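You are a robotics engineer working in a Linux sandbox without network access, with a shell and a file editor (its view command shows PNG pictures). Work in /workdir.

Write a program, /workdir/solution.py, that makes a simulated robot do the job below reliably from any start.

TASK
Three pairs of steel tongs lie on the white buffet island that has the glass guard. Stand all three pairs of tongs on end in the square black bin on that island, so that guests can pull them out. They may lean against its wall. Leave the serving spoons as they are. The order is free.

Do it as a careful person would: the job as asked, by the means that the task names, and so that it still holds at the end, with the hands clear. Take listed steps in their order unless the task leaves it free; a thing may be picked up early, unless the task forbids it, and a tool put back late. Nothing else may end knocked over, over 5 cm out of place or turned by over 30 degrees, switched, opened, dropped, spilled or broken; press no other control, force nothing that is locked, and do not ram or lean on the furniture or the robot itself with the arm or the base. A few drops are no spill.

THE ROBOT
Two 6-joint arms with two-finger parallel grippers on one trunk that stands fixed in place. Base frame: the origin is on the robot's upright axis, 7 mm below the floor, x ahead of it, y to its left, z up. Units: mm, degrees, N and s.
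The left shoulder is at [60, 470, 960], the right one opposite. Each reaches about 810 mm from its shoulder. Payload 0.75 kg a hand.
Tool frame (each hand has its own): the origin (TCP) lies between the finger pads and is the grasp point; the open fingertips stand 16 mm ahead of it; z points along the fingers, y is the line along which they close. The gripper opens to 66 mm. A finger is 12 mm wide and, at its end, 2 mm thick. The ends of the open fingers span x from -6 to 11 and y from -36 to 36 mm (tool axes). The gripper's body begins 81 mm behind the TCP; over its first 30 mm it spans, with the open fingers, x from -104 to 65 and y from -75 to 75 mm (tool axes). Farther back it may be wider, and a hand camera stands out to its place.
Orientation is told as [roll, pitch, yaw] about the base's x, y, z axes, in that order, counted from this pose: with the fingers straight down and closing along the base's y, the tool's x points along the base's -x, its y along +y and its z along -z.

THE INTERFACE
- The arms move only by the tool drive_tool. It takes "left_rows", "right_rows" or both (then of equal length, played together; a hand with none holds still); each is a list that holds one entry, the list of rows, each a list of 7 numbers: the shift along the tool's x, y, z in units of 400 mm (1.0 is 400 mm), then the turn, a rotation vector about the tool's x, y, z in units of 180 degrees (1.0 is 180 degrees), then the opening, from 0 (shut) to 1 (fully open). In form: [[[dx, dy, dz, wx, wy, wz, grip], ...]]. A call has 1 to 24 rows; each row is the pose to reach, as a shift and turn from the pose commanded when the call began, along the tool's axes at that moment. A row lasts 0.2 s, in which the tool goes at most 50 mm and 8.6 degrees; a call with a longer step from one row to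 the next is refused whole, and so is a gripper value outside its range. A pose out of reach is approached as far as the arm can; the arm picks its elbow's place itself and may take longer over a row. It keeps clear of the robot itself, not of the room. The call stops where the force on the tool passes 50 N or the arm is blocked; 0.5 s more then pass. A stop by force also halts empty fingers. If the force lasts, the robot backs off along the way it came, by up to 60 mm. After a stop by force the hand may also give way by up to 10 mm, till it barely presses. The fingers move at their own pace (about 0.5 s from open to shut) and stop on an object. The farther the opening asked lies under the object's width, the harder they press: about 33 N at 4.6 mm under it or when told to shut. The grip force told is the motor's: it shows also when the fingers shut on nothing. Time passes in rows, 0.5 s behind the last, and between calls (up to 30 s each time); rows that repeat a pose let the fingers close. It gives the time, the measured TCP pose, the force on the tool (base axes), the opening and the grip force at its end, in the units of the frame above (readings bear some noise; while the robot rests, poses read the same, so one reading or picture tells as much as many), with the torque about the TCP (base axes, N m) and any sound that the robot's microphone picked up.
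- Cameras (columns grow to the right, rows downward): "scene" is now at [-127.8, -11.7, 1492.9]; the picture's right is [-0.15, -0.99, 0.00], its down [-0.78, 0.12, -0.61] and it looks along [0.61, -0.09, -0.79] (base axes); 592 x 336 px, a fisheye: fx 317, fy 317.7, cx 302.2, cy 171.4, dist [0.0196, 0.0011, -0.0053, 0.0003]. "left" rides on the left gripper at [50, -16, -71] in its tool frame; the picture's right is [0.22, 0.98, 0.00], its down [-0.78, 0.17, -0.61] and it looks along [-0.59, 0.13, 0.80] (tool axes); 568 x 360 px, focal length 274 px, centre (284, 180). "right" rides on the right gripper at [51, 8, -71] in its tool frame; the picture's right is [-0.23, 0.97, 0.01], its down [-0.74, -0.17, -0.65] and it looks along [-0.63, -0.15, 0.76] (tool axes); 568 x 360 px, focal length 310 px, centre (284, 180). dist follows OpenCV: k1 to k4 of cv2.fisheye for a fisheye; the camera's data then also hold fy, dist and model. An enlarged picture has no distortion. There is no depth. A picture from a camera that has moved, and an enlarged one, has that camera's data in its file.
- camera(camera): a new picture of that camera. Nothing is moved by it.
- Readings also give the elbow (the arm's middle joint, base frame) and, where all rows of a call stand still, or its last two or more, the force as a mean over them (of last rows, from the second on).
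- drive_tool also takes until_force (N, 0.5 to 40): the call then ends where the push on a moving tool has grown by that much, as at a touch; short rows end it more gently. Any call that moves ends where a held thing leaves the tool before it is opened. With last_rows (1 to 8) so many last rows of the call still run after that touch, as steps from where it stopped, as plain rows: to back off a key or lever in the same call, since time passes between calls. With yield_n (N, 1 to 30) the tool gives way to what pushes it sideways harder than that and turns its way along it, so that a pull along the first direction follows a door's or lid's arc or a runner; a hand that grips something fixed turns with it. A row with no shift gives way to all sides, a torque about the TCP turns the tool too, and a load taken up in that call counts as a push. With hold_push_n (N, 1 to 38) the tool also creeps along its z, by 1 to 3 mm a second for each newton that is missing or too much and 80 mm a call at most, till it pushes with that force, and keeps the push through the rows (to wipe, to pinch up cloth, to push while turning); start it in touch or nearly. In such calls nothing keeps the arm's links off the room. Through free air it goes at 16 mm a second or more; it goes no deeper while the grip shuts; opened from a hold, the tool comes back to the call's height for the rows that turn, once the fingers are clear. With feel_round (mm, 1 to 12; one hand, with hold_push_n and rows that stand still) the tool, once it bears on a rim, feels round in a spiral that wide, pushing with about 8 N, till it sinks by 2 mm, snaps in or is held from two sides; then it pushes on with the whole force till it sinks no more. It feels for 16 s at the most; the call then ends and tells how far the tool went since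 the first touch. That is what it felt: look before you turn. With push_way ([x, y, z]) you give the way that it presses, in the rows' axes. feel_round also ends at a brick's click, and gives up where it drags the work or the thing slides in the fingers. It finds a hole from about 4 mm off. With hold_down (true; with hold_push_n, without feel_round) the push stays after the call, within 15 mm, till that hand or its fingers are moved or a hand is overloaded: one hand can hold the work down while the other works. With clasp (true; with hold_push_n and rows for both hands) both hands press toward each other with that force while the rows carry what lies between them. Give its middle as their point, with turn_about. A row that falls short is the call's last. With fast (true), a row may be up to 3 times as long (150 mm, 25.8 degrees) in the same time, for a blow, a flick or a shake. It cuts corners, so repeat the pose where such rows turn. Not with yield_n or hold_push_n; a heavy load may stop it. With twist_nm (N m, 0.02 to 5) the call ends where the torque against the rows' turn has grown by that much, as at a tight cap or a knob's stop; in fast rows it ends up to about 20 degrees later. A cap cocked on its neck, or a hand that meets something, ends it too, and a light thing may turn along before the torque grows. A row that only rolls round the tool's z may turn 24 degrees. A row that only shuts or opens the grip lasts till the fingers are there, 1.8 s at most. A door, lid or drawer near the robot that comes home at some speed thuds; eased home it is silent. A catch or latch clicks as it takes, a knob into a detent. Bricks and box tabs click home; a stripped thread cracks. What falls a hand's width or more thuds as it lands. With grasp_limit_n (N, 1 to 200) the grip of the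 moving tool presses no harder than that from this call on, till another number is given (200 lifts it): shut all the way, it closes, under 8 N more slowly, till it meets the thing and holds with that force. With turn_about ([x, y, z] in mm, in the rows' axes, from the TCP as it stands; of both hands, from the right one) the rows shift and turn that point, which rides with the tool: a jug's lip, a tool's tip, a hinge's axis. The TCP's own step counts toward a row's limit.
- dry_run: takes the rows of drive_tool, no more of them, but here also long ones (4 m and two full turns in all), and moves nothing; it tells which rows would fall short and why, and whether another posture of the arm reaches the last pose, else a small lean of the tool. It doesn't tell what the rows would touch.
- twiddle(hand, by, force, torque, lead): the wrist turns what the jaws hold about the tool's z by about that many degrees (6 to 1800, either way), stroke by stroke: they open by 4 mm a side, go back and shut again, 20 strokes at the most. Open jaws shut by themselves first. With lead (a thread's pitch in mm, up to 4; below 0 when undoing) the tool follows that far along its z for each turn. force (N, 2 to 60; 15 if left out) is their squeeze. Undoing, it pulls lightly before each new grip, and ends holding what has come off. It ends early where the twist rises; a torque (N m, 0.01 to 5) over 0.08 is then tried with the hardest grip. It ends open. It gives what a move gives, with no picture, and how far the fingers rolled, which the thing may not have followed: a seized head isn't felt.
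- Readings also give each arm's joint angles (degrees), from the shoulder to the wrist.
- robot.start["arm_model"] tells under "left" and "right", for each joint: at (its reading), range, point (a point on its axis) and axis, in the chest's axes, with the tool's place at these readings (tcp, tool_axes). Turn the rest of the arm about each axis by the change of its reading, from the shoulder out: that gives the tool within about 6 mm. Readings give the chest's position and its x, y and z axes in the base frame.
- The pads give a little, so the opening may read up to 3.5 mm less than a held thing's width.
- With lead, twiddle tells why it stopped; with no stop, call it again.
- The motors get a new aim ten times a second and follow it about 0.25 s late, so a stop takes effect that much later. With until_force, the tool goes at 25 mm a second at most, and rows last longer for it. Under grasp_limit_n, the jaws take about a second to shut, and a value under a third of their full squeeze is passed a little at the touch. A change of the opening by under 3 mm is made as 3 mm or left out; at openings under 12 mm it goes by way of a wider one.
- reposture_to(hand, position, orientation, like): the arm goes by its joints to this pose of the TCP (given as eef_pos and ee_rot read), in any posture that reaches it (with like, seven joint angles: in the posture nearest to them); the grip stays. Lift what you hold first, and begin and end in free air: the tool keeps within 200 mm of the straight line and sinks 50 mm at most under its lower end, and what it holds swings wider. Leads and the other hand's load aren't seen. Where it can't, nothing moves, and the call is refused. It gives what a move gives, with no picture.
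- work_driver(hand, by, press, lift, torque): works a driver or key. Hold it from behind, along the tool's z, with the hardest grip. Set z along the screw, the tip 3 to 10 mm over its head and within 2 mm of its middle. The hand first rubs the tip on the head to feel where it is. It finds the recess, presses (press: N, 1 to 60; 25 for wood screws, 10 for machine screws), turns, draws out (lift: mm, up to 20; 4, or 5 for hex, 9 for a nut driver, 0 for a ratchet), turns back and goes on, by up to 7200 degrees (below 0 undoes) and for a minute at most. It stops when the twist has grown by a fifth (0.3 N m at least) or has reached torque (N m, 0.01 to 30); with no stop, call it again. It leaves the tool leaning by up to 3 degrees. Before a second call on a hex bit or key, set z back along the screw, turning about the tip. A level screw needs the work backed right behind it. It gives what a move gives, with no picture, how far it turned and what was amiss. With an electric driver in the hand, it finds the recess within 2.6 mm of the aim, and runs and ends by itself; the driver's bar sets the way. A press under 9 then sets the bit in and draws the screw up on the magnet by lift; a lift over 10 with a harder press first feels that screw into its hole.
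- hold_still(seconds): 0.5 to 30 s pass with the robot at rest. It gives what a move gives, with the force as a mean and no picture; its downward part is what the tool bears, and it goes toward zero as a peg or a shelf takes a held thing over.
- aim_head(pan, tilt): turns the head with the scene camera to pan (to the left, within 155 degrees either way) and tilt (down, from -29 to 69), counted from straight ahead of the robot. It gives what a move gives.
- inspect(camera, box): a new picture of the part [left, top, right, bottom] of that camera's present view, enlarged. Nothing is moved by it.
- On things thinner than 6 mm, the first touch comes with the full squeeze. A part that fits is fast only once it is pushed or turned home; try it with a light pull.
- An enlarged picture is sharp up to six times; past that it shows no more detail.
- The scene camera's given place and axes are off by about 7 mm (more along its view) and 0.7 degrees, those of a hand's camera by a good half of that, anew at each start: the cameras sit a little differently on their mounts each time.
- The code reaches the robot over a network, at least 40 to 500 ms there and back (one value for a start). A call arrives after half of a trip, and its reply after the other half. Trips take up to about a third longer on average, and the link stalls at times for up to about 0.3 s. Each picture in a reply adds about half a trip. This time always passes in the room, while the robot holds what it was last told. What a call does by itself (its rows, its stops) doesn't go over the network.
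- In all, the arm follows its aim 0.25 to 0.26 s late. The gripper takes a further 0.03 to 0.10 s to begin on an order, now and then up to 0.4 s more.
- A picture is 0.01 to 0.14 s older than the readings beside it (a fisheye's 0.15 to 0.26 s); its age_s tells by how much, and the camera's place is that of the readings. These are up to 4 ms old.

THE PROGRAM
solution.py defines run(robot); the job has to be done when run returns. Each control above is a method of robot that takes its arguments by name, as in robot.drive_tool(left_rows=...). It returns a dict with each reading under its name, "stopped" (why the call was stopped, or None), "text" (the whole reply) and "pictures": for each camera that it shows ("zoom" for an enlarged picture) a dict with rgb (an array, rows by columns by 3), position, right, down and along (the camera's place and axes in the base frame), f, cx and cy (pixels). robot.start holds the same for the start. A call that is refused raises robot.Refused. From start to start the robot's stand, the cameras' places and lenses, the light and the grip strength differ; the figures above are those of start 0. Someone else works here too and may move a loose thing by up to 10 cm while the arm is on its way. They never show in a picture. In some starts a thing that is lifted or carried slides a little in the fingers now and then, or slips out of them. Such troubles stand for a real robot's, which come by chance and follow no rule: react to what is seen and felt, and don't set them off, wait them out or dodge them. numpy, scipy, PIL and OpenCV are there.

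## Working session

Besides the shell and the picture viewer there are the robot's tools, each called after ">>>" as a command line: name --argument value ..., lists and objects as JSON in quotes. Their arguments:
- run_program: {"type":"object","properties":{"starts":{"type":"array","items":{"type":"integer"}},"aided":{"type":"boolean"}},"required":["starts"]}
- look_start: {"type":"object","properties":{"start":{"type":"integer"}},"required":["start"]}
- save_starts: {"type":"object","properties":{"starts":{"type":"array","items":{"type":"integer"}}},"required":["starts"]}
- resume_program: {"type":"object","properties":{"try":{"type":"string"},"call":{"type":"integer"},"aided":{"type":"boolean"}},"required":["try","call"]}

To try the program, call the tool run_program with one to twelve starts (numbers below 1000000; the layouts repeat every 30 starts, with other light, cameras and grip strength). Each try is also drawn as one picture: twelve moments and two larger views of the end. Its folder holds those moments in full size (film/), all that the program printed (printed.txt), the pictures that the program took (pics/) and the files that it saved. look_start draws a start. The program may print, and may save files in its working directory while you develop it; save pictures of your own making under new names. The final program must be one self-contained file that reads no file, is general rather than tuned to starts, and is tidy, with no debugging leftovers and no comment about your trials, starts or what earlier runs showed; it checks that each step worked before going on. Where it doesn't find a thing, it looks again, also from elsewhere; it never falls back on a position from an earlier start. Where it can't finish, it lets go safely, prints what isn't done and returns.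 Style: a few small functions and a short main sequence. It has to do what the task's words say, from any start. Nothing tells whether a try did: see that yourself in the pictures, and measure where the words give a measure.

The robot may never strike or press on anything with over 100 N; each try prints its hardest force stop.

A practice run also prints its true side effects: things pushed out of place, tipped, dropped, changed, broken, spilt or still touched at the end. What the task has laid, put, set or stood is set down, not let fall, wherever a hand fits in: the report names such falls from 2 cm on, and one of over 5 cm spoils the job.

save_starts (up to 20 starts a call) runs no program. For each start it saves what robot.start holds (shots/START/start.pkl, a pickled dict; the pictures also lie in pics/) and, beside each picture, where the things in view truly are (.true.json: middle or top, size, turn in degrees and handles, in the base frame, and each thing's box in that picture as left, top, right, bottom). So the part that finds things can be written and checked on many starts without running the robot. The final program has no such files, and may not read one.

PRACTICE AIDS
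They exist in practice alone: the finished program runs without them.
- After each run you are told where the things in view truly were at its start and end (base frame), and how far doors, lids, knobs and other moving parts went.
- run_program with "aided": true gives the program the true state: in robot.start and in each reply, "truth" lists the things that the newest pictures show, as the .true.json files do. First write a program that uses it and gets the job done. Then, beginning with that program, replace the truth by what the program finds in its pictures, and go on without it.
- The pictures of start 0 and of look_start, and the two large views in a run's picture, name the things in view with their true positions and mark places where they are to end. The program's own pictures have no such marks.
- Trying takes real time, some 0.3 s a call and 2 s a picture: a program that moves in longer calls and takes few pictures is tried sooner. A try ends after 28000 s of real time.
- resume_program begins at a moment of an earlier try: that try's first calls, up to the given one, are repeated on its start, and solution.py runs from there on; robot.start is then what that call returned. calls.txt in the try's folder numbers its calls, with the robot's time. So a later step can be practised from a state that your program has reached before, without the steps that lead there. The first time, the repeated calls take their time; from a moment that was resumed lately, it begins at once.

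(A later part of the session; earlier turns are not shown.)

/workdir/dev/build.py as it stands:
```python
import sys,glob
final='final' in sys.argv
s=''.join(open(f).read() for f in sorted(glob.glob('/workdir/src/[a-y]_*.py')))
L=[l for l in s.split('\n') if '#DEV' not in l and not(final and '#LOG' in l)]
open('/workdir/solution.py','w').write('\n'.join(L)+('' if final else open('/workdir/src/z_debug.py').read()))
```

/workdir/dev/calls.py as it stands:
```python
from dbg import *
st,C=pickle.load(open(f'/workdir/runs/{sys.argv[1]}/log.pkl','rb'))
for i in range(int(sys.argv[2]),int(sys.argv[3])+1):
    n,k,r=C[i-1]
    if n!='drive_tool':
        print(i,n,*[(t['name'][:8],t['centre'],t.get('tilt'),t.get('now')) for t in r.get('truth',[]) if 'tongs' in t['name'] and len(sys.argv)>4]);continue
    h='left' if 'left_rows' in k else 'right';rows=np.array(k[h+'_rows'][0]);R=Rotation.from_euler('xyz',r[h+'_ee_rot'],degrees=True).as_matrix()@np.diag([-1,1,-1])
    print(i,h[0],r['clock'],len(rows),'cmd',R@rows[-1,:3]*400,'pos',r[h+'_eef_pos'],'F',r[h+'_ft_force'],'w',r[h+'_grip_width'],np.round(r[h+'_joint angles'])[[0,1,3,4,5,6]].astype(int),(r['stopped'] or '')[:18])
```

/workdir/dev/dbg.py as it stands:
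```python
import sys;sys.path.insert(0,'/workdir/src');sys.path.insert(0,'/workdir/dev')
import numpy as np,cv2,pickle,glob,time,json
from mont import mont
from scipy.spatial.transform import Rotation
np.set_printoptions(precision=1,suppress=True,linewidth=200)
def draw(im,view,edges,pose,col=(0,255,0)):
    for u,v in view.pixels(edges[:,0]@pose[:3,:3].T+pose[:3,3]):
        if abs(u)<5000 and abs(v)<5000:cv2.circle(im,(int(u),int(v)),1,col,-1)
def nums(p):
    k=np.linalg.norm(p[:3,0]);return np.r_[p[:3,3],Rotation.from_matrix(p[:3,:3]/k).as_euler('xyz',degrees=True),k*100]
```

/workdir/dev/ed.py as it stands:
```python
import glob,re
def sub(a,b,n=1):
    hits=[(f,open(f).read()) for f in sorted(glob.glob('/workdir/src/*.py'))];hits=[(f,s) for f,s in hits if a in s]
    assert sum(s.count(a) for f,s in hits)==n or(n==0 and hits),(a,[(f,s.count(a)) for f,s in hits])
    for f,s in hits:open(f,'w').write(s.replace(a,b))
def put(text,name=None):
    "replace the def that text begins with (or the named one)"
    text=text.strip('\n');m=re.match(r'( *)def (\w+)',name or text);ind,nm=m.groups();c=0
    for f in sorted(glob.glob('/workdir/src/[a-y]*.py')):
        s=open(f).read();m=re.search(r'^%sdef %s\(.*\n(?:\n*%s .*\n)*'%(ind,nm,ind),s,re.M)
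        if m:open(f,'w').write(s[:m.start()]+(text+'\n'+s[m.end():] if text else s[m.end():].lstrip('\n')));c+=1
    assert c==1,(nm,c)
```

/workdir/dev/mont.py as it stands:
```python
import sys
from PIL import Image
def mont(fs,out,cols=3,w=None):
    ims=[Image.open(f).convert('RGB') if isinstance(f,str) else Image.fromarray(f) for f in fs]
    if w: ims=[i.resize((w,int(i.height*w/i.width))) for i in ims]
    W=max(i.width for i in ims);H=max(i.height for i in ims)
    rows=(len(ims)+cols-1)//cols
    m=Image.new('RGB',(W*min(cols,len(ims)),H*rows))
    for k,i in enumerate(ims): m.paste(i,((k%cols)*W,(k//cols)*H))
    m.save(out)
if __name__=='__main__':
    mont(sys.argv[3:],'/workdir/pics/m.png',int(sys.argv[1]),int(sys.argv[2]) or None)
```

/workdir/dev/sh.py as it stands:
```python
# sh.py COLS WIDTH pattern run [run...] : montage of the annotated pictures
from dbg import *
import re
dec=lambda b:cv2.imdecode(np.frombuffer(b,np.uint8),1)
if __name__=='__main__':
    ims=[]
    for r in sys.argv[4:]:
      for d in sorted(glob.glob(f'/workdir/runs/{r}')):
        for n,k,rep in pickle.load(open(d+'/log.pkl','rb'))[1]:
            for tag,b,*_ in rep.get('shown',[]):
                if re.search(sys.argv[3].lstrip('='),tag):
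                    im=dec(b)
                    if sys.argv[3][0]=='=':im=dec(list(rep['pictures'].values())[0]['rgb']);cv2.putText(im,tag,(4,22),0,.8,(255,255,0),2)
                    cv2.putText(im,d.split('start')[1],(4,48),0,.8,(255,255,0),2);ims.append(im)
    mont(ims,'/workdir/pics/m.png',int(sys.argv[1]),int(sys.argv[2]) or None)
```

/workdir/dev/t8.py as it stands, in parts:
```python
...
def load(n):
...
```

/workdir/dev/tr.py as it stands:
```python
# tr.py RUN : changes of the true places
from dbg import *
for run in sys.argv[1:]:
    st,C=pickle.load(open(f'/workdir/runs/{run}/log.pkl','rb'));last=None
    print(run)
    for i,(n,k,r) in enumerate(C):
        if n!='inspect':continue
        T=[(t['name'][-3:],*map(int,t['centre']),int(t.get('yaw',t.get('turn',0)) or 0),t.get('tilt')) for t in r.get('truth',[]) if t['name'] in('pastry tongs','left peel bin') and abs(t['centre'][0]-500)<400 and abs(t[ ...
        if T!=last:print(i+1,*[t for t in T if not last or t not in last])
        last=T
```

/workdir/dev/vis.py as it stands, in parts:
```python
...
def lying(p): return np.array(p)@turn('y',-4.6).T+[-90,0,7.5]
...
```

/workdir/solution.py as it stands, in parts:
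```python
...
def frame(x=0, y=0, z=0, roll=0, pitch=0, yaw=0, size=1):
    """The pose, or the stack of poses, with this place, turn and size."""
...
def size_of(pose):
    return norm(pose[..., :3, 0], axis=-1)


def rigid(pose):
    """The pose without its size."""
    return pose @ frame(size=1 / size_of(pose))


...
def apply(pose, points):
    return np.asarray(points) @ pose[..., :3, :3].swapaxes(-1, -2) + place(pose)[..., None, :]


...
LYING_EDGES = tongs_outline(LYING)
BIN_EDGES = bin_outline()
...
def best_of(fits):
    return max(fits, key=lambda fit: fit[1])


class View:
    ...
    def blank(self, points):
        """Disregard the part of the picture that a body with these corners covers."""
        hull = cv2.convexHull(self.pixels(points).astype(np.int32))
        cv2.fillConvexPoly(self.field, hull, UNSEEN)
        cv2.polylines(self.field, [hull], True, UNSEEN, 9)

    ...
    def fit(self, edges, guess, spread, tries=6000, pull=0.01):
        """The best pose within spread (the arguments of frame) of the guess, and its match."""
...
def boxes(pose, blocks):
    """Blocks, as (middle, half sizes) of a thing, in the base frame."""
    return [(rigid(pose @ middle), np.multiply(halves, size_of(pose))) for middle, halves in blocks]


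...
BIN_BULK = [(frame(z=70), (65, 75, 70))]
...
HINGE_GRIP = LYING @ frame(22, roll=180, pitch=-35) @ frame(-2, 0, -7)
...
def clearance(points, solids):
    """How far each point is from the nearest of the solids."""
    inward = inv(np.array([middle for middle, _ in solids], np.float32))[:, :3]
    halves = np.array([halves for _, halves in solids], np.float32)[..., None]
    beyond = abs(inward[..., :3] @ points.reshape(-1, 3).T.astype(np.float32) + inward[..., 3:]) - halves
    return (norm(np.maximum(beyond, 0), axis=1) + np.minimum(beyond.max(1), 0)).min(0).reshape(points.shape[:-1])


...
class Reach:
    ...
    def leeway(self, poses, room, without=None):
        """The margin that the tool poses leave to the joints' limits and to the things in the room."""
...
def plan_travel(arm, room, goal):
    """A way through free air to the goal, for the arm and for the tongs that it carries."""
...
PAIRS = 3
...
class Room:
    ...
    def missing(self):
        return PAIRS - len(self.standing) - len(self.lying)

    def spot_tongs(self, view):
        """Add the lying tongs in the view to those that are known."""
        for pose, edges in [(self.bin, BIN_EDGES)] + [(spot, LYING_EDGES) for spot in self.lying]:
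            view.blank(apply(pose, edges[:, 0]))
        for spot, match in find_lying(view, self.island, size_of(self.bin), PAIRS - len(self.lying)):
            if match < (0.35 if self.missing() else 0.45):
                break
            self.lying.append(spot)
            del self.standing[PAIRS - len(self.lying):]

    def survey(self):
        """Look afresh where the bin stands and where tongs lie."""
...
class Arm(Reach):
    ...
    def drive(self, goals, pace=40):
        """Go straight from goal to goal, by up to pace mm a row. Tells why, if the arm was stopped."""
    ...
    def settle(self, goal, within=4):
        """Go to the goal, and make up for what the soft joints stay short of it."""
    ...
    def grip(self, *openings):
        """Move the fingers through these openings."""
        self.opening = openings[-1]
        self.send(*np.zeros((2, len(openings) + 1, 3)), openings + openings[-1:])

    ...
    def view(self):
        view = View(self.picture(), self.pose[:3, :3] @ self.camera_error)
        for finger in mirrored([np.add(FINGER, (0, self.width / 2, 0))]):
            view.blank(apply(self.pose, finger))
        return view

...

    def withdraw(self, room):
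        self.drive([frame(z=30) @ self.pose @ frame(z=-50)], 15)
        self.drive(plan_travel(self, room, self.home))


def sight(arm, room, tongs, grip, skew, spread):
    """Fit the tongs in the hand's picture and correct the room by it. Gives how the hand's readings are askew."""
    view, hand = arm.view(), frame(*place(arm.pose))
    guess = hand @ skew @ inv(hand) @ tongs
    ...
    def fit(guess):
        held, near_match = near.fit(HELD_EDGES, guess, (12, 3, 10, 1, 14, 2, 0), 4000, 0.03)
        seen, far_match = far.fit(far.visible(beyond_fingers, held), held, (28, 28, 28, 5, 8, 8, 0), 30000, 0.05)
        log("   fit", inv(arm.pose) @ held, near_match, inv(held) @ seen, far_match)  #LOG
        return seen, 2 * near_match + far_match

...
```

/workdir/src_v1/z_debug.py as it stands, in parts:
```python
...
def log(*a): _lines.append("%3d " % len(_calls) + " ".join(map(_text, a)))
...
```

>>> run_program --starts '[20,7]' --aided true

```text
start 20: the program ran to its end; ended at 489 s after 231 calls; force stops 0; side effects: island tongs on the floor; picture: runs/015_start20/film.png
truly, at the start (base frame, mm): pastry tongs middle [401.0, 128.0, 923.0], turned 50.0 degrees; left peel bin middle [509.0, 46.0, 972.0], turned -40.0 degrees; pastry tongs middle [487.0, 199.0, 923.0], turned 50.0 degrees; pastry tongs middle [623.0, 190.0, 923.0], turned 50.0 degrees; tongs arm middle [412.0, 166.0, 924.0], turned to -0.0 degrees (shut 0.0, open 16.0); tongs arm middle [498.0, 237.0, 924.0], turned to -0.0 degrees (shut 0.0, open 16.0)
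truly, at the end (base frame, mm): left peel bin middle [510.0, 45.0, 972.0], turned -40.0 degrees; pastry tongs middle [540.0, 64.0, 994.0], turned 142.0 degrees; pastry tongs middle [523.0, 45.0, 994.0], turned 147.0 degrees
truly, parts that move: tongs arm turns from 0 (shut) to 16 (open) degrees: -0 at the start, -0 to -0 on the way, -0 at the end; tongs arm turns from 0 (shut) to 16 (open) degrees: -0 at the start, -0 to -0 on the way, -0 at the end; tongs arm turns from 0 (shut) to 16 (open) degrees: -0 at the start, -0 to -0 on the way, -0 at the end; tongs arm turns from 0 (shut) to 16 (open) degrees: -0 at the start, -0 to -0 on the way, -0 at the end; tongs arm turns from 0 (shut) to 16 (open) degrees: -0 at the start, -0 to -0 on the way, -0 at the end; tongs arm turns from 0 (shut) to 16 (open) degrees: -0 at the start, -0 to -0 on the way, -0 at the end; tongs arm turns from 0 (shut) to 16 (open) degrees: -0 at the start, -0 to -0 on the way, -0 at the end; tongs arm turns from 0 (shut) to 16 (open) degrees: -0 at the start, -0 to -0 on the way, -0 at the end
Not done: 1 of the 3 pairs of tongs aren't in the bin; they can't be reached.

start 7: the program ran to its end; ended at 461 s after 234 calls; force stops 1, the hardest at 50 N; side effects: none; picture: runs/015_start7/film.png
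truly, at the start (base frame, mm): pastry tongs middle [426.0, -221.0, 919.0], turned 2.0 degrees; left peel bin middle [426.0, -371.0, 970.0], turned -92.0 degrees; pastry tongs middle [519.0, -247.0, 919.0], turned 2.0 degrees; pastry tongs middle [604.0, -353.0, 919.0], turned 2.0 degrees; tongs arm middle [462.0, -202.0, 920.0], turned to -0.0 degrees (shut 0.0, open 16.0); tongs arm middle [556.0, -229.0, 920.0], turned to -0.0 degrees (shut 0.0, open 16.0)
truly, at the end (base frame, mm): pastry tongs middle [443.0, -364.0, 993.0], turned 142.0 degrees; left peel bin middle [426.0, -371.0, 970.0], turned -92.0 degrees; pastry tongs middle [426.0, -381.0, 993.0], turned 142.0 degrees; pastry tongs middle [389.0, -383.0, 994.0], turned -38.0 degrees; tongs arm middle [412.0, -399.0, 978.0], turned to 6.0 degrees (shut 0.0, open 16.0); tongs arm middle [401.0, -361.0, 976.0], turned to 3.0 degrees (shut 0.0, open 16.0); tongs arm middle [413.0, -341.0, 976.0], turned to -0.0 degrees (shut 0.0, open 16.0)
truly, parts that move: tongs arm turns from 0 (shut) to 16 (open) degrees: -0 at the start, -0 to -0 on the way, -0 at the end; tongs arm turns from 0 (shut) to 16 (open) degrees: -0 at the start, -0 to -0 on the way, -0 at the end; tongs arm turns from 0 (shut) to 16 (open) degrees: -0 at the start, -0 to -0 on the way, -0 at the end; tongs arm turns from 0 (shut) to 16 (open) degrees: -0 at the start, -0 to -0 on the way, -0 at the end; tongs arm turns from 0 (shut) to 16 (open) degrees: -0 at the start, -0 to -0 on the way, -0 at the end; tongs arm turns from 0 (shut) to 16 (open) degrees: -0 at the start, -0 to -0 on the way, -0 at the end; tongs arm turns from 0 (shut) to 16 (open) degrees: -0 at the start, -0 to -0 on the way, -0 at the end; tongs arm turns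 from 0 (shut) to 16 (open) degrees: -0 at the start, -0 to -0 on the way, -0 at the end
```

```bash
cd /workdir/dev; python3 rep.py '015*'
```

```text
015_start20 231 tilts [95, 0, 0] bin moves [] min: bin 0.21 sight 0.65 hand 1.09 looks 2 lowers 10
      45 induced 22
      47 SETBACK the tongs have slipped out
     156 induced 22
     158 SETBACK the tongs have slipped out
     225 search right [553 -32 1100 180 -56 11 100] 29
015_start7 234 tilts [0, 2, 5] bin moves [] min: bin 0.32 sight 0.66 hand 1.03 looks 4 lowers 10
      42 induced 22
      50 in hand [5 -6 5 4 -65 -4 94] 1.16 17
      54 in hand [18 -4 3 10 -61 -12 94] 1.03 17
     183 induced 23
     185 SETBACK the tongs have slipped out
     187    ! S stops so far: 1, the hardest at 50 N|stopped in row 4 (right hand): the force on the tool passed its limit at 50 N (the
```

```bash
cd /workdir/dev; python3 tr.py 015_start20 015_start7 | cut -c1-150; python3 - <<'E'
from dbg import *
for run,I in(('015_start20',(46,157)),('015_start7',(43,45,184))):
  st,C=pickle.load(open(f'/workdir/runs/{run}/log.pkl','rb'))
  for i in I:print(run,i,[(t['centre'],t['tilt']) for t in C[i-1][2]['truth'] if t['name']=='pastry tongs'])
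E
python3 calls.py 015_start7 183 189 | cut -c1-150; grep -E "^18[5-9]" ../runs/015_start7/out.txt | cut -c1-100;  grep -E "^(22[4-9]|23.)" ../runs/015_start20/out.txt | cut -c1-100 | head -20; python3 sh.py 5 380 '(05[0-4]_(survey|above|held)|19[0-2]_survey|22[5-9]_(search))' '015*'
```

```text
015_start20
7 ('ngs', 401, 128, 923, 50, 95) ('bin', 509, 46, 972, -40, 0) ('ngs', 487, 199, 923, 50, 95) ('ngs', 623, 190, 923, 50, 95)
30 ('ngs', 339, 203, 923, -10, 95) ('bin', 510, 45, 972, -40, 0)
52 ('ngs', 273, 10, 23, 7, 95)
76 ('ngs', 402, 194, 923, -38, 95)
94 ('ngs', 523, 49, 1160, 141, 16)
105 ('ngs', 533, 72, 995, 140, 9)
110 ('ngs', 542, 64, 994, 142, 0)
135 ('ngs', 398, 189, 923, -40, 95)
163 ('ngs', 301, 155, 923, 27, 95)
186 ('ngs', 357, 206, 923, -12, 95)
205 ('ngs', 507, 34, 1154, 140, 13)
218 ('ngs', 541, 64, 994, 142, 0) ('ngs', 513, 51, 995, 141, 11)
223 ('ngs', 540, 64, 994, 142, 0) ('ngs', 523, 45, 994, 147, 0)
015_start7
7 ('ngs', 426, -221, 919, 2, 95) ('bin', 426, -371, 970, -92, 0) ('ngs', 519, -247, 919, 2, 95) ('ngs', 604, -353, 919, 2, 95)
26 ('ngs', 450, -78, 919, -83, 95)
50 ('ngs', 529, -390, 1193, 94, 59)
54 ('ngs', 430, -400, 1156, 152, 18)
72 ('ngs', 441, -365, 995, 153, 12)
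77 ('ngs', 452, -367, 993, 156, 0)
97 ('ngs', 495, -164, 919, -86, 95)
117 ('ngs', 419, -422, 1166, 154, 8)
135 ('ngs', 451, -366, 993, 153, 0) ('ngs', 423, -382, 995, 154, 13)
140 ('ngs', 446, -364, 993, 148, 0) ('ngs', 430, -385, 995, 146, 7)
164 ('ngs', 603, -442, 919, -55, 95)
190 ('ngs', 622, -589, 919, 119, 95)
210 ('ngs', 371, -414, 1171, -41, 10)
228 ('ngs', 445, -364, 993, 146, 0) ('ngs', 430, -382, 993, 146, 2) ('ngs', 392, -387, 995, -33, 10)
233 ('ngs', 443, -364, 993, 142, 0) ('ngs', 426, -381, 993, 142, 2) ('ngs', 389, -383, 994, -38, 5)
015_start20 46 [([216.0, 176.0, 913.0], 115), ([487.0, 199.0, 923.0], 95), ([623.0, 190.0, 923.0], 95)]
015_start20 157 [([273.0, 10.0, 23.0], 95), ([542.0, 64.0, 994.0], 0), ([347.0, 173.0, 923.0], 95)]
015_start7 43 [([406.0, -90.0, 991.0], 8), ([519.0, -247.0, 919.0], 95), ([604.0, -353.0, 919.0], 95)]
015_start7 45 [([407.0, -96.0, 992.0], 10), ([519.0, -247.0, 919.0], 95), ([604.0, -353.0, 919.0], 95)]
015_start7 184 [([446.0, -364.0, 993.0], 0), ([430.0, -385.0, 995.0], 7), ([620.0, -584.0, 919.0], 95)]
183 r 358.8 4 cmd [0. 0. 0.] pos [561.0, -494.9, 1109.3] F [4.2, -0.3, -5.7] w 22.7 [-14  10  76  32  70 127] 
184 camera
185 r 361.1 3 cmd [0. 0. 0.] pos [560.3, -494.8, 1110.6] F [6.9, -1.7, -2.0] w 0.0 [-14  10  76  32  70 128] 
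186 r 362.5 2 cmd [0. 0. 0.] pos [560.3, -494.8, 1110.6] F [6.9, -1.7, -2.4] w 44.9 [-14  10  76  32  70 128] 
187 r 364.1 6 cmd [-20.  -20.1  70.1] pos [550.8, -494.9, 1109.8] F [5.2, -2.0, 3.9] w 44.9 [-15  11  73  31  75 129] stopped in row 4 (
188 r 369.5 22 cmd [ 150.4 -127.1  223.6] pos [269.8, -592.6, 1099.1] F [2.5, -2.3, -7.8] w 44.9 [ -6 -20 109 -30 100  36] 
189 r 372.1 9 cmd [-55.1  59.7 109.6] pos [288.1, -469.7, 1161.5] F [-8.7, -1.7, -11.3] w 44.9 [  0 -22  92   0 109   1] 
185 SETBACK the tongs have slipped out
187    ! S stops so far: 1, the hardest at 50 N|stopped in row 4 (right hand): the force on the tool
187 travel [-37 3 -77 -50 0 1] 26
188    ! - stops so far: 1, the hardest at 50 N
189    ! - stops so far: 1, the hardest at 50 N
224 bin [508 46 907 0 0 140 89] 0.76 moved 0.05
224 lying [307 140 0 0 0 -127 88] 0.24
225 bin [507 45 907 0 0 140 89] 0.75 moved 0.62
225 lying [303 133 0 0 0 -125 88] 0.23
225 search right [553 -32 1100 180 -56 11 100] 29
225 travel [0 0 0 0 0 0] 29
228 lying [361 111 0 0 0 -89 88] 0.38
228 lying [369 91 0 0 0 -89 89] 0.30
229 travel [0 0 0 0 0 0] 27
231 stand plan right [-13 27 -1 0 5 0 185] 5
231 direct [-640]
231 shift plan right [0 8 51 36 155 -60 -95 0] [-24 -29]
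231 shift plan left [0 -27 47 4 0 -203 -179 0] [-17 10]
231 stand plan left [50 32 6 5 8 0 185] 4
231 direct [-198]
231 shift plan right [-1 2 47 55 -17 -206 0 1] [-14 14]
231 shift plan left [-1 -27 42 6 -19 -188 4 1] [-17 14]
```

View /workdir/pics/m.png

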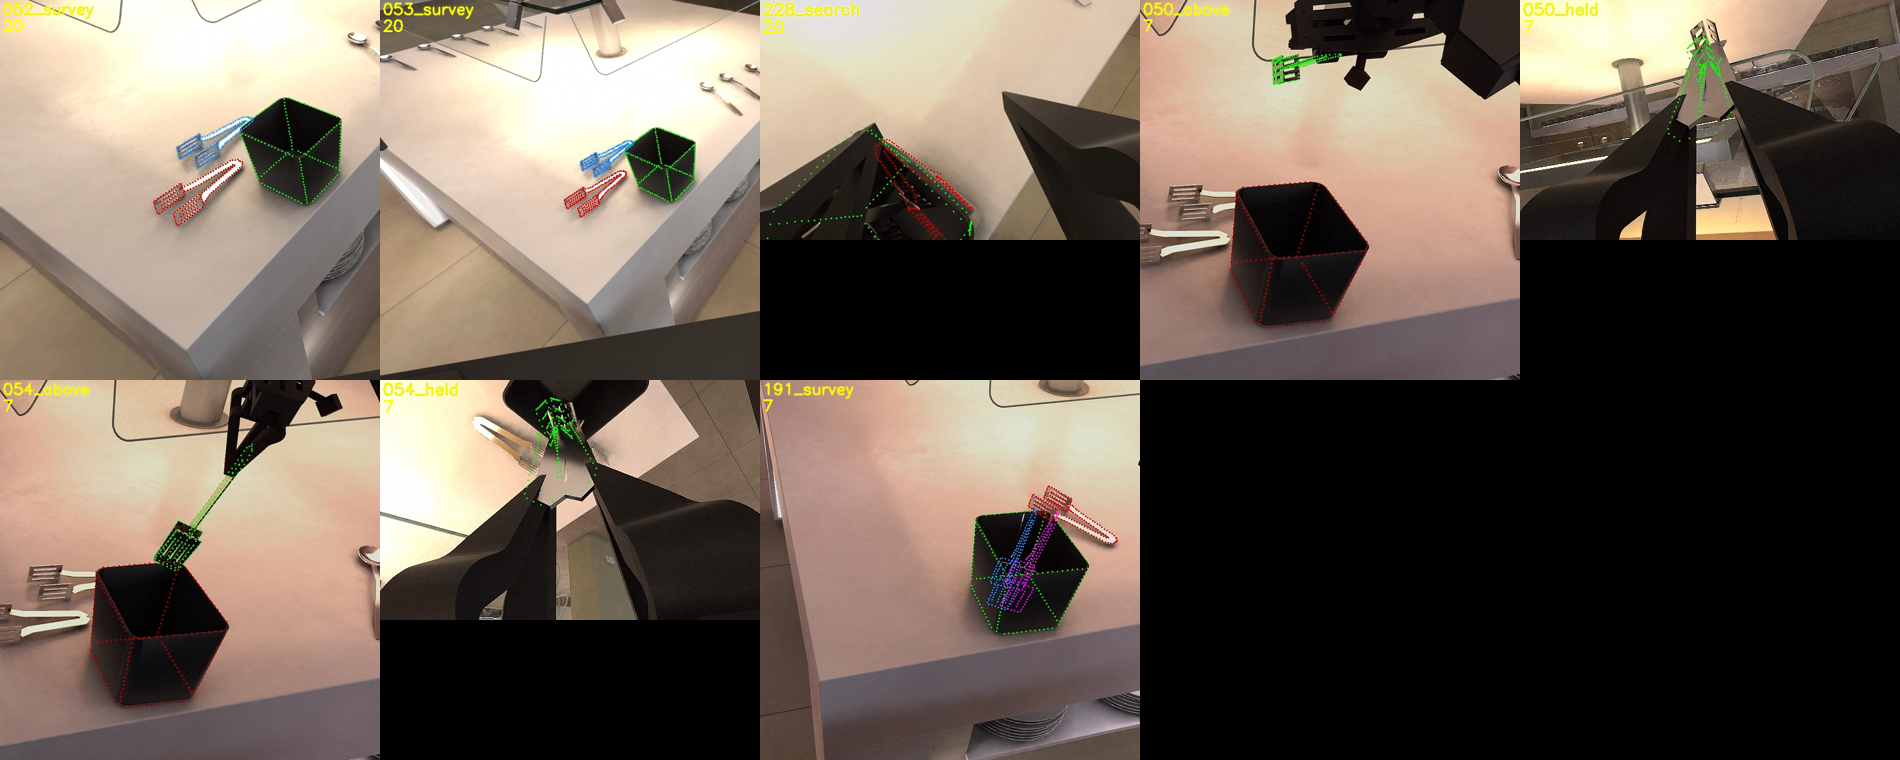

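```bash
cd /workdir/dev; cat > e4.py <<'E'
from ed import *
put('''
    def spot_tongs(self, view):
        """Add the lying tongs in the view to those that are known."""
        for pose, edges in [(self.bin, BIN_EDGES)] + [(spot, LYING_EDGES) for spot in self.lying]:
            view.blank(apply(pose, edges[:, 0]))
        for spot, match in find_lying(view, self.island, self.bin, PAIRS - len(self.lying)):
            if match < (0.35 if self.missing() else 0.45):
                break
            self.lying.append(spot)
            del self.standing[PAIRS - len(self.lying):]
''')
put('''
def find_lying(view, island, bin_pose, count):
    """So many spots beside the bin where tongs seem to lie on the island, each with its match, the best first."""
    x, y = np.mgrid[10:620:5, 10:500:5].reshape(2, -1)
    spots, turns = island @ frame(x, y, size=size_of(bin_pose)), frame(yaw=np.arange(0, 360, 6))
    matches = np.array([view.match(LYING_EDGES[::4], spots @ turn) for turn in turns])
    turn, spot = np.unravel_index(np.argsort(-matches, axis=None)[:8000], matches.shape)
    guesses = spots[spot] @ turns[turn]
    inside = clearance(apply(guesses, LYING_EDGES[::9, 0]), boxes(bin_pose, BIN_BULK)).min(-1) < -22
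    for _ in range(count):
        best = guesses[np.argsort(inside - view.match(LYING_EDGES, guesses))[:5]]
        pose, match = best_of(view.fit(LYING_EDGES, guess, (15, 8, 0, 0, 0, 7, 0.04), 1000) for guess in best)
        log("lying", inv(island) @ pose, match)  #LOG
        yield pose, match
        view.blank(apply(pose, LYING_EDGES[:, 0]))
''')
put('''
    def withdraw(self, room):
        """Back off from what the fingers are round, unless that leads into something, and go home."""
        back = frame(z=30) @ self.pose @ frame(z=-50)
        if self.leeway(back, room) > min(self.leeway(self.pose, room), 5):
            self.drive([back], 15)
        self.drive(plan_travel(self, room, self.home))
''')
E
python3 e4.py; cat > induce.py <<'E'
_take = take_by_hinge
_count = [0]
def take_by_hinge(room, arm, tongs):
    _take(room, arm, tongs); _count[0] += 1
    if _count[0] in (1, 3):
        g = rigid(tongs @ HINGE_GRIP); w = arm.width
        arm.settle(frame(z=8) @ g, 6)
        arm.grip(w + 5)
        s = np.radians(np.linspace(5, 42, 6))
        arm.drive(rigid(tongs @ frame(156 * (1 - np.cos(s)), 0, 156 * np.sin(s)) @ HINGE_GRIP) @ frame(pitch=s / s[-1] * (5, 30)[_count[0] == 3]), 12)
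        log("induced", arm.width)
        arm.grip(w, 0); arm.view()
        arm.drive([frame(z=30) @ arm.pose])
E
python3 build.py; cat induce.py >> ../solution.py
```

```text
(no output)
```

>>> run_program --starts '[20,22]' --aided true

```text
start 20: the program ran to its end; ended at 372 s after 173 calls; force stops 0; side effects: none; picture: runs/016_start20/film.png
truly, at the start (base frame, mm): pastry tongs middle [401.0, 128.0, 923.0], turned 50.0 degrees; left peel bin middle [509.0, 46.0, 972.0], turned -40.0 degrees; pastry tongs middle [487.0, 199.0, 923.0], turned 50.0 degrees; pastry tongs middle [623.0, 190.0, 923.0], turned 50.0 degrees; tongs arm middle [412.0, 166.0, 924.0], turned to -0.0 degrees (shut 0.0, open 16.0); tongs arm middle [498.0, 237.0, 924.0], turned to -0.0 degrees (shut 0.0, open 16.0)
truly, at the end (base frame, mm): pastry tongs middle [530.0, 45.0, 987.0], turned 154.0 degrees; left peel bin middle [508.0, 28.0, 972.0], turned -44.0 degrees; pastry tongs middle [544.0, 39.0, 989.0], turned 156.0 degrees; pastry tongs middle [623.0, 190.0, 923.0], turned 50.0 degrees
truly, parts that move: tongs arm turns from 0 (shut) to 16 (open) degrees: -0 at the start, -0 to -0 on the way, -0 at the end; tongs arm turns from 0 (shut) to 16 (open) degrees: -0 at the start, -0 to -0 on the way, -0 at the end; tongs arm turns from 0 (shut) to 16 (open) degrees: -0 at the start, -0 to -0 on the way, -0 at the end; tongs arm turns from 0 (shut) to 16 (open) degrees: -0 at the start, -0 to -0 on the way, -0 at the end; tongs arm turns from 0 (shut) to 16 (open) degrees: -0 at the start, -0 to -0 on the way, -0 at the end; tongs arm turns from 0 (shut) to 16 (open) degrees: -0 at the start, -0 to -0 on the way, -0 at the end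; tongs arm turns from 0 (shut) to 16 (open) degrees: -0 at the start, -0 to -0 on the way, -0 at the end; tongs arm turns from 0 (shut) to 16 (open) degrees: -0 at the start, -0 to -0 on the way, -0 at the end
Not done: 1 of the 3 pairs of tongs aren't in the bin; they can't be reached.

start 22: the program ran to its end; ended at 478 s after 228 calls; force stops 0; side effects: none; picture: runs/016_start22/film.png
truly, at the start (base frame, mm): pastry tongs middle [426.0, 81.0, 917.0], turned 38.0 degrees; left peel bin middle [518.0, -23.0, 966.0], turned -50.0 degrees; pastry tongs middle [516.0, 130.0, 917.0], turned 38.0 degrees; pastry tongs middle [646.0, 94.0, 917.0], turned 39.0 degrees
truly, at the end (base frame, mm): pastry tongs middle [549.0, -8.0, 987.0], turned 128.0 degrees; left peel bin middle [518.0, -23.0, 966.0], turned -50.0 degrees; pastry tongs middle [526.0, -24.0, 988.0], turned 129.0 degrees; pastry tongs middle [505.0, -39.0, 988.0], turned 129.0 degrees
truly, parts that move: tongs arm turns from 0 (shut) to 16 (open) degrees: -0 at the start, -0 to -0 on the way, -0 at the end; tongs arm turns from 0 (shut) to 16 (open) degrees: -0 at the start, -0 to -0 on the way, -0 at the end; tongs arm turns from 0 (shut) to 16 (open) degrees: -0 at the start, -0 to -0 on the way, -0 at the end; tongs arm turns from 0 (shut) to 16 (open) degrees: -0 at the start, -0 to -0 on the way, -0 at the end; tongs arm turns from 0 (shut) to 16 (open) degrees: -0 at the start, -0 to -0 on the way, -0 at the end; tongs arm turns from 0 (shut) to 16 (open) degrees: -0 at the start, -0 to -0 on the way, -0 at the end; tongs arm turns from 0 (shut) to 16 (open) degrees: -0 at the start, -0 to -0 on the way, -0 at the end; tongs arm turns from 0 (shut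) to 16 (open) degrees: -0 at the start, -0 to -0 on the way, -0 at the end
```

```bash
cd /workdir/dev; python3 rep.py '016*'; python3 tr.py 016_start20 016_start22 | cut -c1-120
```

```text
016_start20 173 tilts [37, 33, 95] bin moves [(171, 18)] min: bin 0.29 sight 0.74 hand 1.17 looks 4 lowers 8
      45 induced 22
      52 in hand [13 -3 2 1 -53 4 91] 1.61 16
      52 lay back [13 -5 149 -179 2 5 91] [29 27 25 22 19 16 16 18 20 22 24 23]
      66 SETBACK the tongs don't go into the bin as they are held
     147    ! S stopped in row 5 (right hand): the held thing left the tool; the commanded pose is now the measured one
     147 induced 20
     154 in hand [4 -2 -1 0 -27 3 90] 1.34 16
     158 in hand [5 1 1 2 -27 1 90] 1.23 16
     173 bin [507 30 909 0 0 135 89] 0.67 moved 18
016_start22 228 tilts [0, 2, 4] bin moves [] min: bin 0.33 sight 0.7 hand 1.12 looks 3 lowers 11
      46 induced 20
      47 SETBACK the tongs have slipped out
     130 induced 21
     131 SETBACK the tongs have slipped out
016_start20
7 ('ngs', 401, 128, 923, 50, 95) ('bin', 509, 46, 972, -40, 0) ('ngs', 487, 199, 923, 50, 95) ('ngs', 623, 190, 923, 50,
30 ('ngs', 341, 208, 923, -10, 95)
52 ('ngs', 547, 82, 1190, 145, 65) ('ngs', 494, 199, 923, 43, 95)
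71 ('ngs', 345, 214, 923, -15, 95)
88 ('ngs', 522, 50, 1159, 140, 15)
99 ('ngs', 533, 73, 995, 141, 9)
105 ('ngs', 541, 66, 994, 141, 0)
128 ('ngs', 404, 193, 923, -38, 95)
154 ('ngs', 524, 54, 1171, 144, 37)
158 ('ngs', 491, 16, 1153, 142, 24)
168 ('ngs', 501, 33, 996, 137, 14)
172 ('ngs', 530, 45, 987, 154, 37) ('bin', 508, 28, 972, -44, 0) ('ngs', 544, 39, 989, 156, 33)
016_start22
7 ('ngs', 426, 81, 917, 38, 95) ('bin', 518, -23, 966, -50, 0) ('ngs', 516, 130, 917, 38, 95) ('ngs', 646, 94, 917, 39, 
29 ('ngs', 386, 201, 917, -42, 95)
52 ('ngs', 344, 240, 911, -16, 91)
75 ('ngs', 540, -6, 1164, 130, 7)
87 ('ngs', 543, 0, 989, 130, 11)
92 ('ngs', 548, -9, 987, 123, 0)
114 ('ngs', 427, 171, 917, -46, 95)
136 ('ngs', 315, 207, 911, 5, 91)
152 ('ngs', 519, -25, 1172, 124, 5)
166 ('ngs', 517, -16, 989, 123, 10)
171 ('ngs', 547, -9, 987, 123, 0) ('ngs', 523, -22, 988, 123, 2)
193 ('ngs', 434, 161, 917, -47, 95)
210 ('ngs', 510, -44, 1162, 126, 6)
222 ('ngs', 548, -9, 987, 123, 0) ('ngs', 500, -34, 988, 127, 8)
227 ('ngs', 549, -8, 987, 128, 0) ('ngs', 526, -24, 988, 129, 2) ('ngs', 505, -39, 988, 129, 4)
```

```bash
cd /workdir; cat src/a_geo.py; wc -l src/*
```

```text
"""Stand three pairs of tongs, handles up, in the black bin on the buffet island.

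A pair is gripped by its hinge end, turned upright and lowered to the bin's floor. A pair whose
hinge can't be reached is first taken by one paddle and laid down where it can.
Poses are 4 x 4 matrices, or stacks of them; a thing's pose also carries its size. Units: mm, degrees.
"""
from itertools import product

import cv2
import numpy as np
from numpy.linalg import inv, norm
from scipy.spatial.transform import Rotation
from scipy.special import logsumexp

RANDOM = np.random.default_rng(0)


class Setback(Exception):
    """A step didn't work out."""


# ---------------------------------------------------------------- geometry

def frame(x=0, y=0, z=0, roll=0, pitch=0, yaw=0, size=1):
    """The pose, or the stack of poses, with this place, turn and size."""
    (a, b), (c, d), (e, f) = ((np.cos(np.radians(t)), np.sin(np.radians(t))) for t in (roll, pitch, yaw))
    cells = [size * c * e, size * (b * d * e - a * f), size * (a * d * e + b * f), x,
             size * c * f, size * (b * d * f + a * e), size * (a * d * f - b * e), y,
             size * -d, size * b * c, size * a * c, z, 0, 0, 0, 1]
    cells = np.stack(np.broadcast_arrays(*cells), -1)
    return cells.reshape(cells.shape[:-1] + (4, 4))


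def place(pose):
    return pose[..., :3, 3]


def size_of(pose):
    return norm(pose[..., :3, 0], axis=-1)


def rigid(pose):
    """The pose without its size."""
    return pose @ frame(size=1 / size_of(pose))


def facing(point, other):
    """The upright pose at the point whose x axis is turned to the other point."""
    x, y, _ = np.subtract(other, point)
    return frame(*point, yaw=np.degrees(np.arctan2(y, x)))


def apply(pose, points):
    return np.asarray(points) @ pose[..., :3, :3].swapaxes(-1, -2) + place(pose)[..., None, :]


def steps(start, poses):
    """Shifts and rotation vectors that lead from start to the poses, in the axes of start."""
    change = inv(start) @ poses
    return place(change), Rotation.from_matrix(change[..., :3, :3]).as_rotvec(degrees=True)


def at_height(way, height):
    return min(way, key=lambda pose: abs(pose[2, 3] - height))


def evolve(worth, low, high, tries, crowd=60, rounds=90):
    """The worthiest numbers between low and high: random tries, hill climbing, then differential evolution."""
    genes = RANDOM.uniform(low, high, (tries, len(low)))
    worths = np.concatenate([worth(*part.T) for part in np.array_split(genes, tries // 500 + 1)])
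    keep = np.argsort(-worths)[:crowd]
    genes, worths = genes[keep], worths[keep]
    for age in range(rounds):
        if age < rounds // 3:
            jumps = RANDOM.normal(0, 0.03, genes.shape) * np.subtract(high, low)
        else:
            leaders = genes[RANDOM.choice(np.argsort(-worths)[:crowd // 5], crowd)]
            jumps = leaders - genes + RANDOM.permutation(genes) - RANDOM.permutation(genes)
        young = np.clip(genes + RANDOM.uniform(0.2, 1, (crowd, 1)) * jumps, low, high)
        young_worths = worth(*young.T)
        better = young_worths > worths
        genes[better], worths[better] = young[better], young_worths[better]
    return genes[worths.argmax()]


# ---------------------------------------------------------------- shapes

def outline(lines, step):
    """Points along the lines, and the lines' directions there."""
    marks = []
    for line in lines:
        for a, b in zip(np.array(line), np.array(line)[1:]):
            count = max(1, round(norm(b - a) / step))
            marks += [(a + (b - a) * (i + 0.5) / count, (b - a) / norm(b - a)) for i in range(count)]
    return np.array(marks, np.float32)


def mirrored(lines, signs=(1, -1, 1)):
    return [np.array(line) * flip for flip in (1, signs) for line in lines]


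def tongs_outline(pose, squeeze=0):
    """Tongs with their hinge at the pose's origin and their paddles along its x."""
    handle = [(-4, 0, 0), (-9, 5, 0), (2, 16.2, 0), (96.4, 26.8, 0), (117, 35, 0)]
    inside = [(8, 2.1, 0), (101, 12.1, 0), (121, 22, 0)]
    paddle = [(x, 27.8, z) for x, z in ((117, -17), (117, 17), (178, 17), (178, -17), (117, -17))]
    slots = [[(127, 27.8, z), (169, 27.8, z)] for z in (-12, -2.5, 7)]
    half = [apply(frame(yaw=-squeeze / 2), line) for line in [handle, inside, paddle] + slots]
    return outline([apply(pose, line) for line in mirrored(half)], 6)


def bin_outline():
    quarter = [[(67, 0, 139), (67, 65, 139)], [(0, 77.5, 139), (55, 77.5, 139)], [(58, 0, 1), (58, 56, 1)],
               [(0, 68.5, 1), (46, 68.5, 1)], [(53.8, 64.3, 1), (62.8, 73.3, 139)]]
    return outline(mirrored(mirrored(quarter), (-1, 1, 1)), 8)


LYING = frame(-90, 0, 7.5, pitch=-4.6)      # the hinge, from the spot under the middle of lying tongs
STANDING = frame(z=178, pitch=90)           # the hinge, from the feet of standing tongs
LYING_EDGES = tongs_outline(LYING)
BIN_EDGES = bin_outline()
ISLAND_EDGES = outline([[(700, 0, 0), (0, 0, 0), (0, 500, 0)], [(0, 0, 0), (0, 0, -120)],
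                        [(700, 169, 303), (276, 169, 303), (285, 224, 400)],
                        [(192, 600, 303), (192, 260, 303), (255, 269, 400)]], 15)
# Corners of the strips along the island's edges, and of its glass: their long lines would pass for those of tongs.
ISLAND_FRINGES = [[(-30, -30, 0), (700, -30, 0), (700, 5, 0), (-30, 5, 0)],
                  [(-30, -30, 0), (-30, 600, 0), (5, 600, 0), (5, -30, 0)],
                  [(900, 169, 295), (262, 169, 295), (192, 246, 295), (192, 700, 295), (300, 270, 450)]]


# ---------------------------------------------------------------- seeing

UNSEEN = (0, 0, 0.2)    # what counts for an edge that is hidden or outside the picture


def slopes(rgb, blur):
    """Edge strength and twice the edge's angle at each pixel, as a complex number."""
    smooth = cv2.GaussianBlur(rgb.astype(np.float32), (0, 0), blur)
    return -((cv2.Sobel(smooth, -1, 1, 0) + 1j * cv2.Sobel(smooth, -1, 0, 1)) ** 2).sum(2)


def best_of(fits):
    return max(fits, key=lambda fit: fit[1])


class View:
    """A picture without distortion, as a field of edges that outlines are fitted to."""

    def __init__(self, picture, offset=(0, 0, 0), blurs=(1, 3)):
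        self.rgb = picture["rgb"]
        self.eye = np.add(picture["position"], offset)
        lens = [[picture["f"], 0, picture["cx"]], [0, picture["f"], picture["cy"]], [0, 0, 1]]
        self.lens = np.array(lens) @ [picture["right"], picture["down"], picture["along"]]
        fine, coarse = slopes(self.rgb, 1), slopes(self.rgb, 3)
        noise = 6 * max(np.median(abs(fine)), 15)
        sharp = np.maximum(abs(fine) - 1.3 * abs(coarse), 0)
        sharp /= np.sqrt((sharp + noise) * (cv2.dilate(sharp, np.ones((5, 5))) + noise))
        field = np.dstack([sharp * np.cos(np.angle(fine)), sharp * np.sin(np.angle(fine)), 0 * sharp])
        self.field = sum(cv2.GaussianBlur(field, (0, 0), blur) for blur in blurs)
        self.field[[0, -1]] = self.field[:, [0, -1]] = UNSEEN

    def pixels(self, points):
        rays = (points - self.eye) @ self.lens.T
        return rays[..., :2] / np.maximum(rays[..., 2:], 1)

    def blank(self, points):
        """Disregard the part of the picture that a body with these corners covers."""
        hull = cv2.convexHull(self.pixels(points).astype(np.int32))
        cv2.fillConvexPoly(self.field, hull, UNSEEN)
        cv2.polylines(self.field, [hull], True, UNSEEN, 9)

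    def visible(self, edges, pose):
        """Those of the edges that aren't hidden, outside the picture or right behind another; all, if they are few."""
        pixels = np.clip(self.pixels(apply(pose, edges[:, 0])), 0, np.subtract(self.rgb.shape[1::-1], 1)).astype(int)
        crowded = np.tril(norm(pixels - pixels[:, None], axis=2) < 3, -1).any(1)
        shown = (self.field[pixels[:, 1], pixels[:, 0], 2] == 0) & ~crowded
        return edges[shown] if shown.sum() > 20 else edges

    def match(self, edges, poses):
        """How well the picture shows these edges at each of the poses: about 0 to 1."""
        lens = (self.lens @ (frame(*-self.eye) @ poses)[:, :3]).astype(np.float32).swapaxes(0, 1)
        x, y, z = lens[..., :3] @ edges[:, 0].T + lens[..., 3:]
        dx, dy, dz = lens[..., :3] @ edges[:, 1].T
        x, y = x / np.maximum(z, 1), y / np.maximum(z, 1)
        dx, dy = dx - x * dz, dy - y * dz
        rows, columns = self.field.shape[:2]
        cells = y.clip(0, rows - 1).astype(np.int32) * columns + x.clip(0, columns - 1).astype(np.int32)
        seen = self.field.reshape(-1, 3).take(cells, axis=0)
        along = seen[..., 0] * (dx * dx - dy * dy) + seen[..., 1] * 2 * dx * dy
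        scores = along / (dx * dx + dy * dy + 1e-6) + seen[..., 2]
        parts = [part.mean(1) for part in np.array_split(scores, 8, axis=1)]
        return np.sqrt(np.maximum(np.add(parts, 0.05), 0)).mean(0) ** 2 - 0.05

    def fit(self, edges, guess, spread, tries=6000, pull=0.01):
        """The best pose within spread (the arguments of frame) of the guess, and its match."""
        def poses(*shares):
            *move, growth = (share * limit for share, limit in zip(shares, spread))
            return guess @ frame(*move, size=1 + growth)

        def worth(*shares):
            return self.match(edges, poses(*shares)) - pull * np.square(shares).sum(0)

        free = np.sign(spread)
        pose = poses(*evolve(worth, -free, free, tries, crowd=100, rounds=70))
        return pose, self.match(edges, pose[None])[0]
  205 src/a_geo.py
  185 src/b_plan.py
  496 src/c_main.py
   39 src/z_debug.py
  925 total
```

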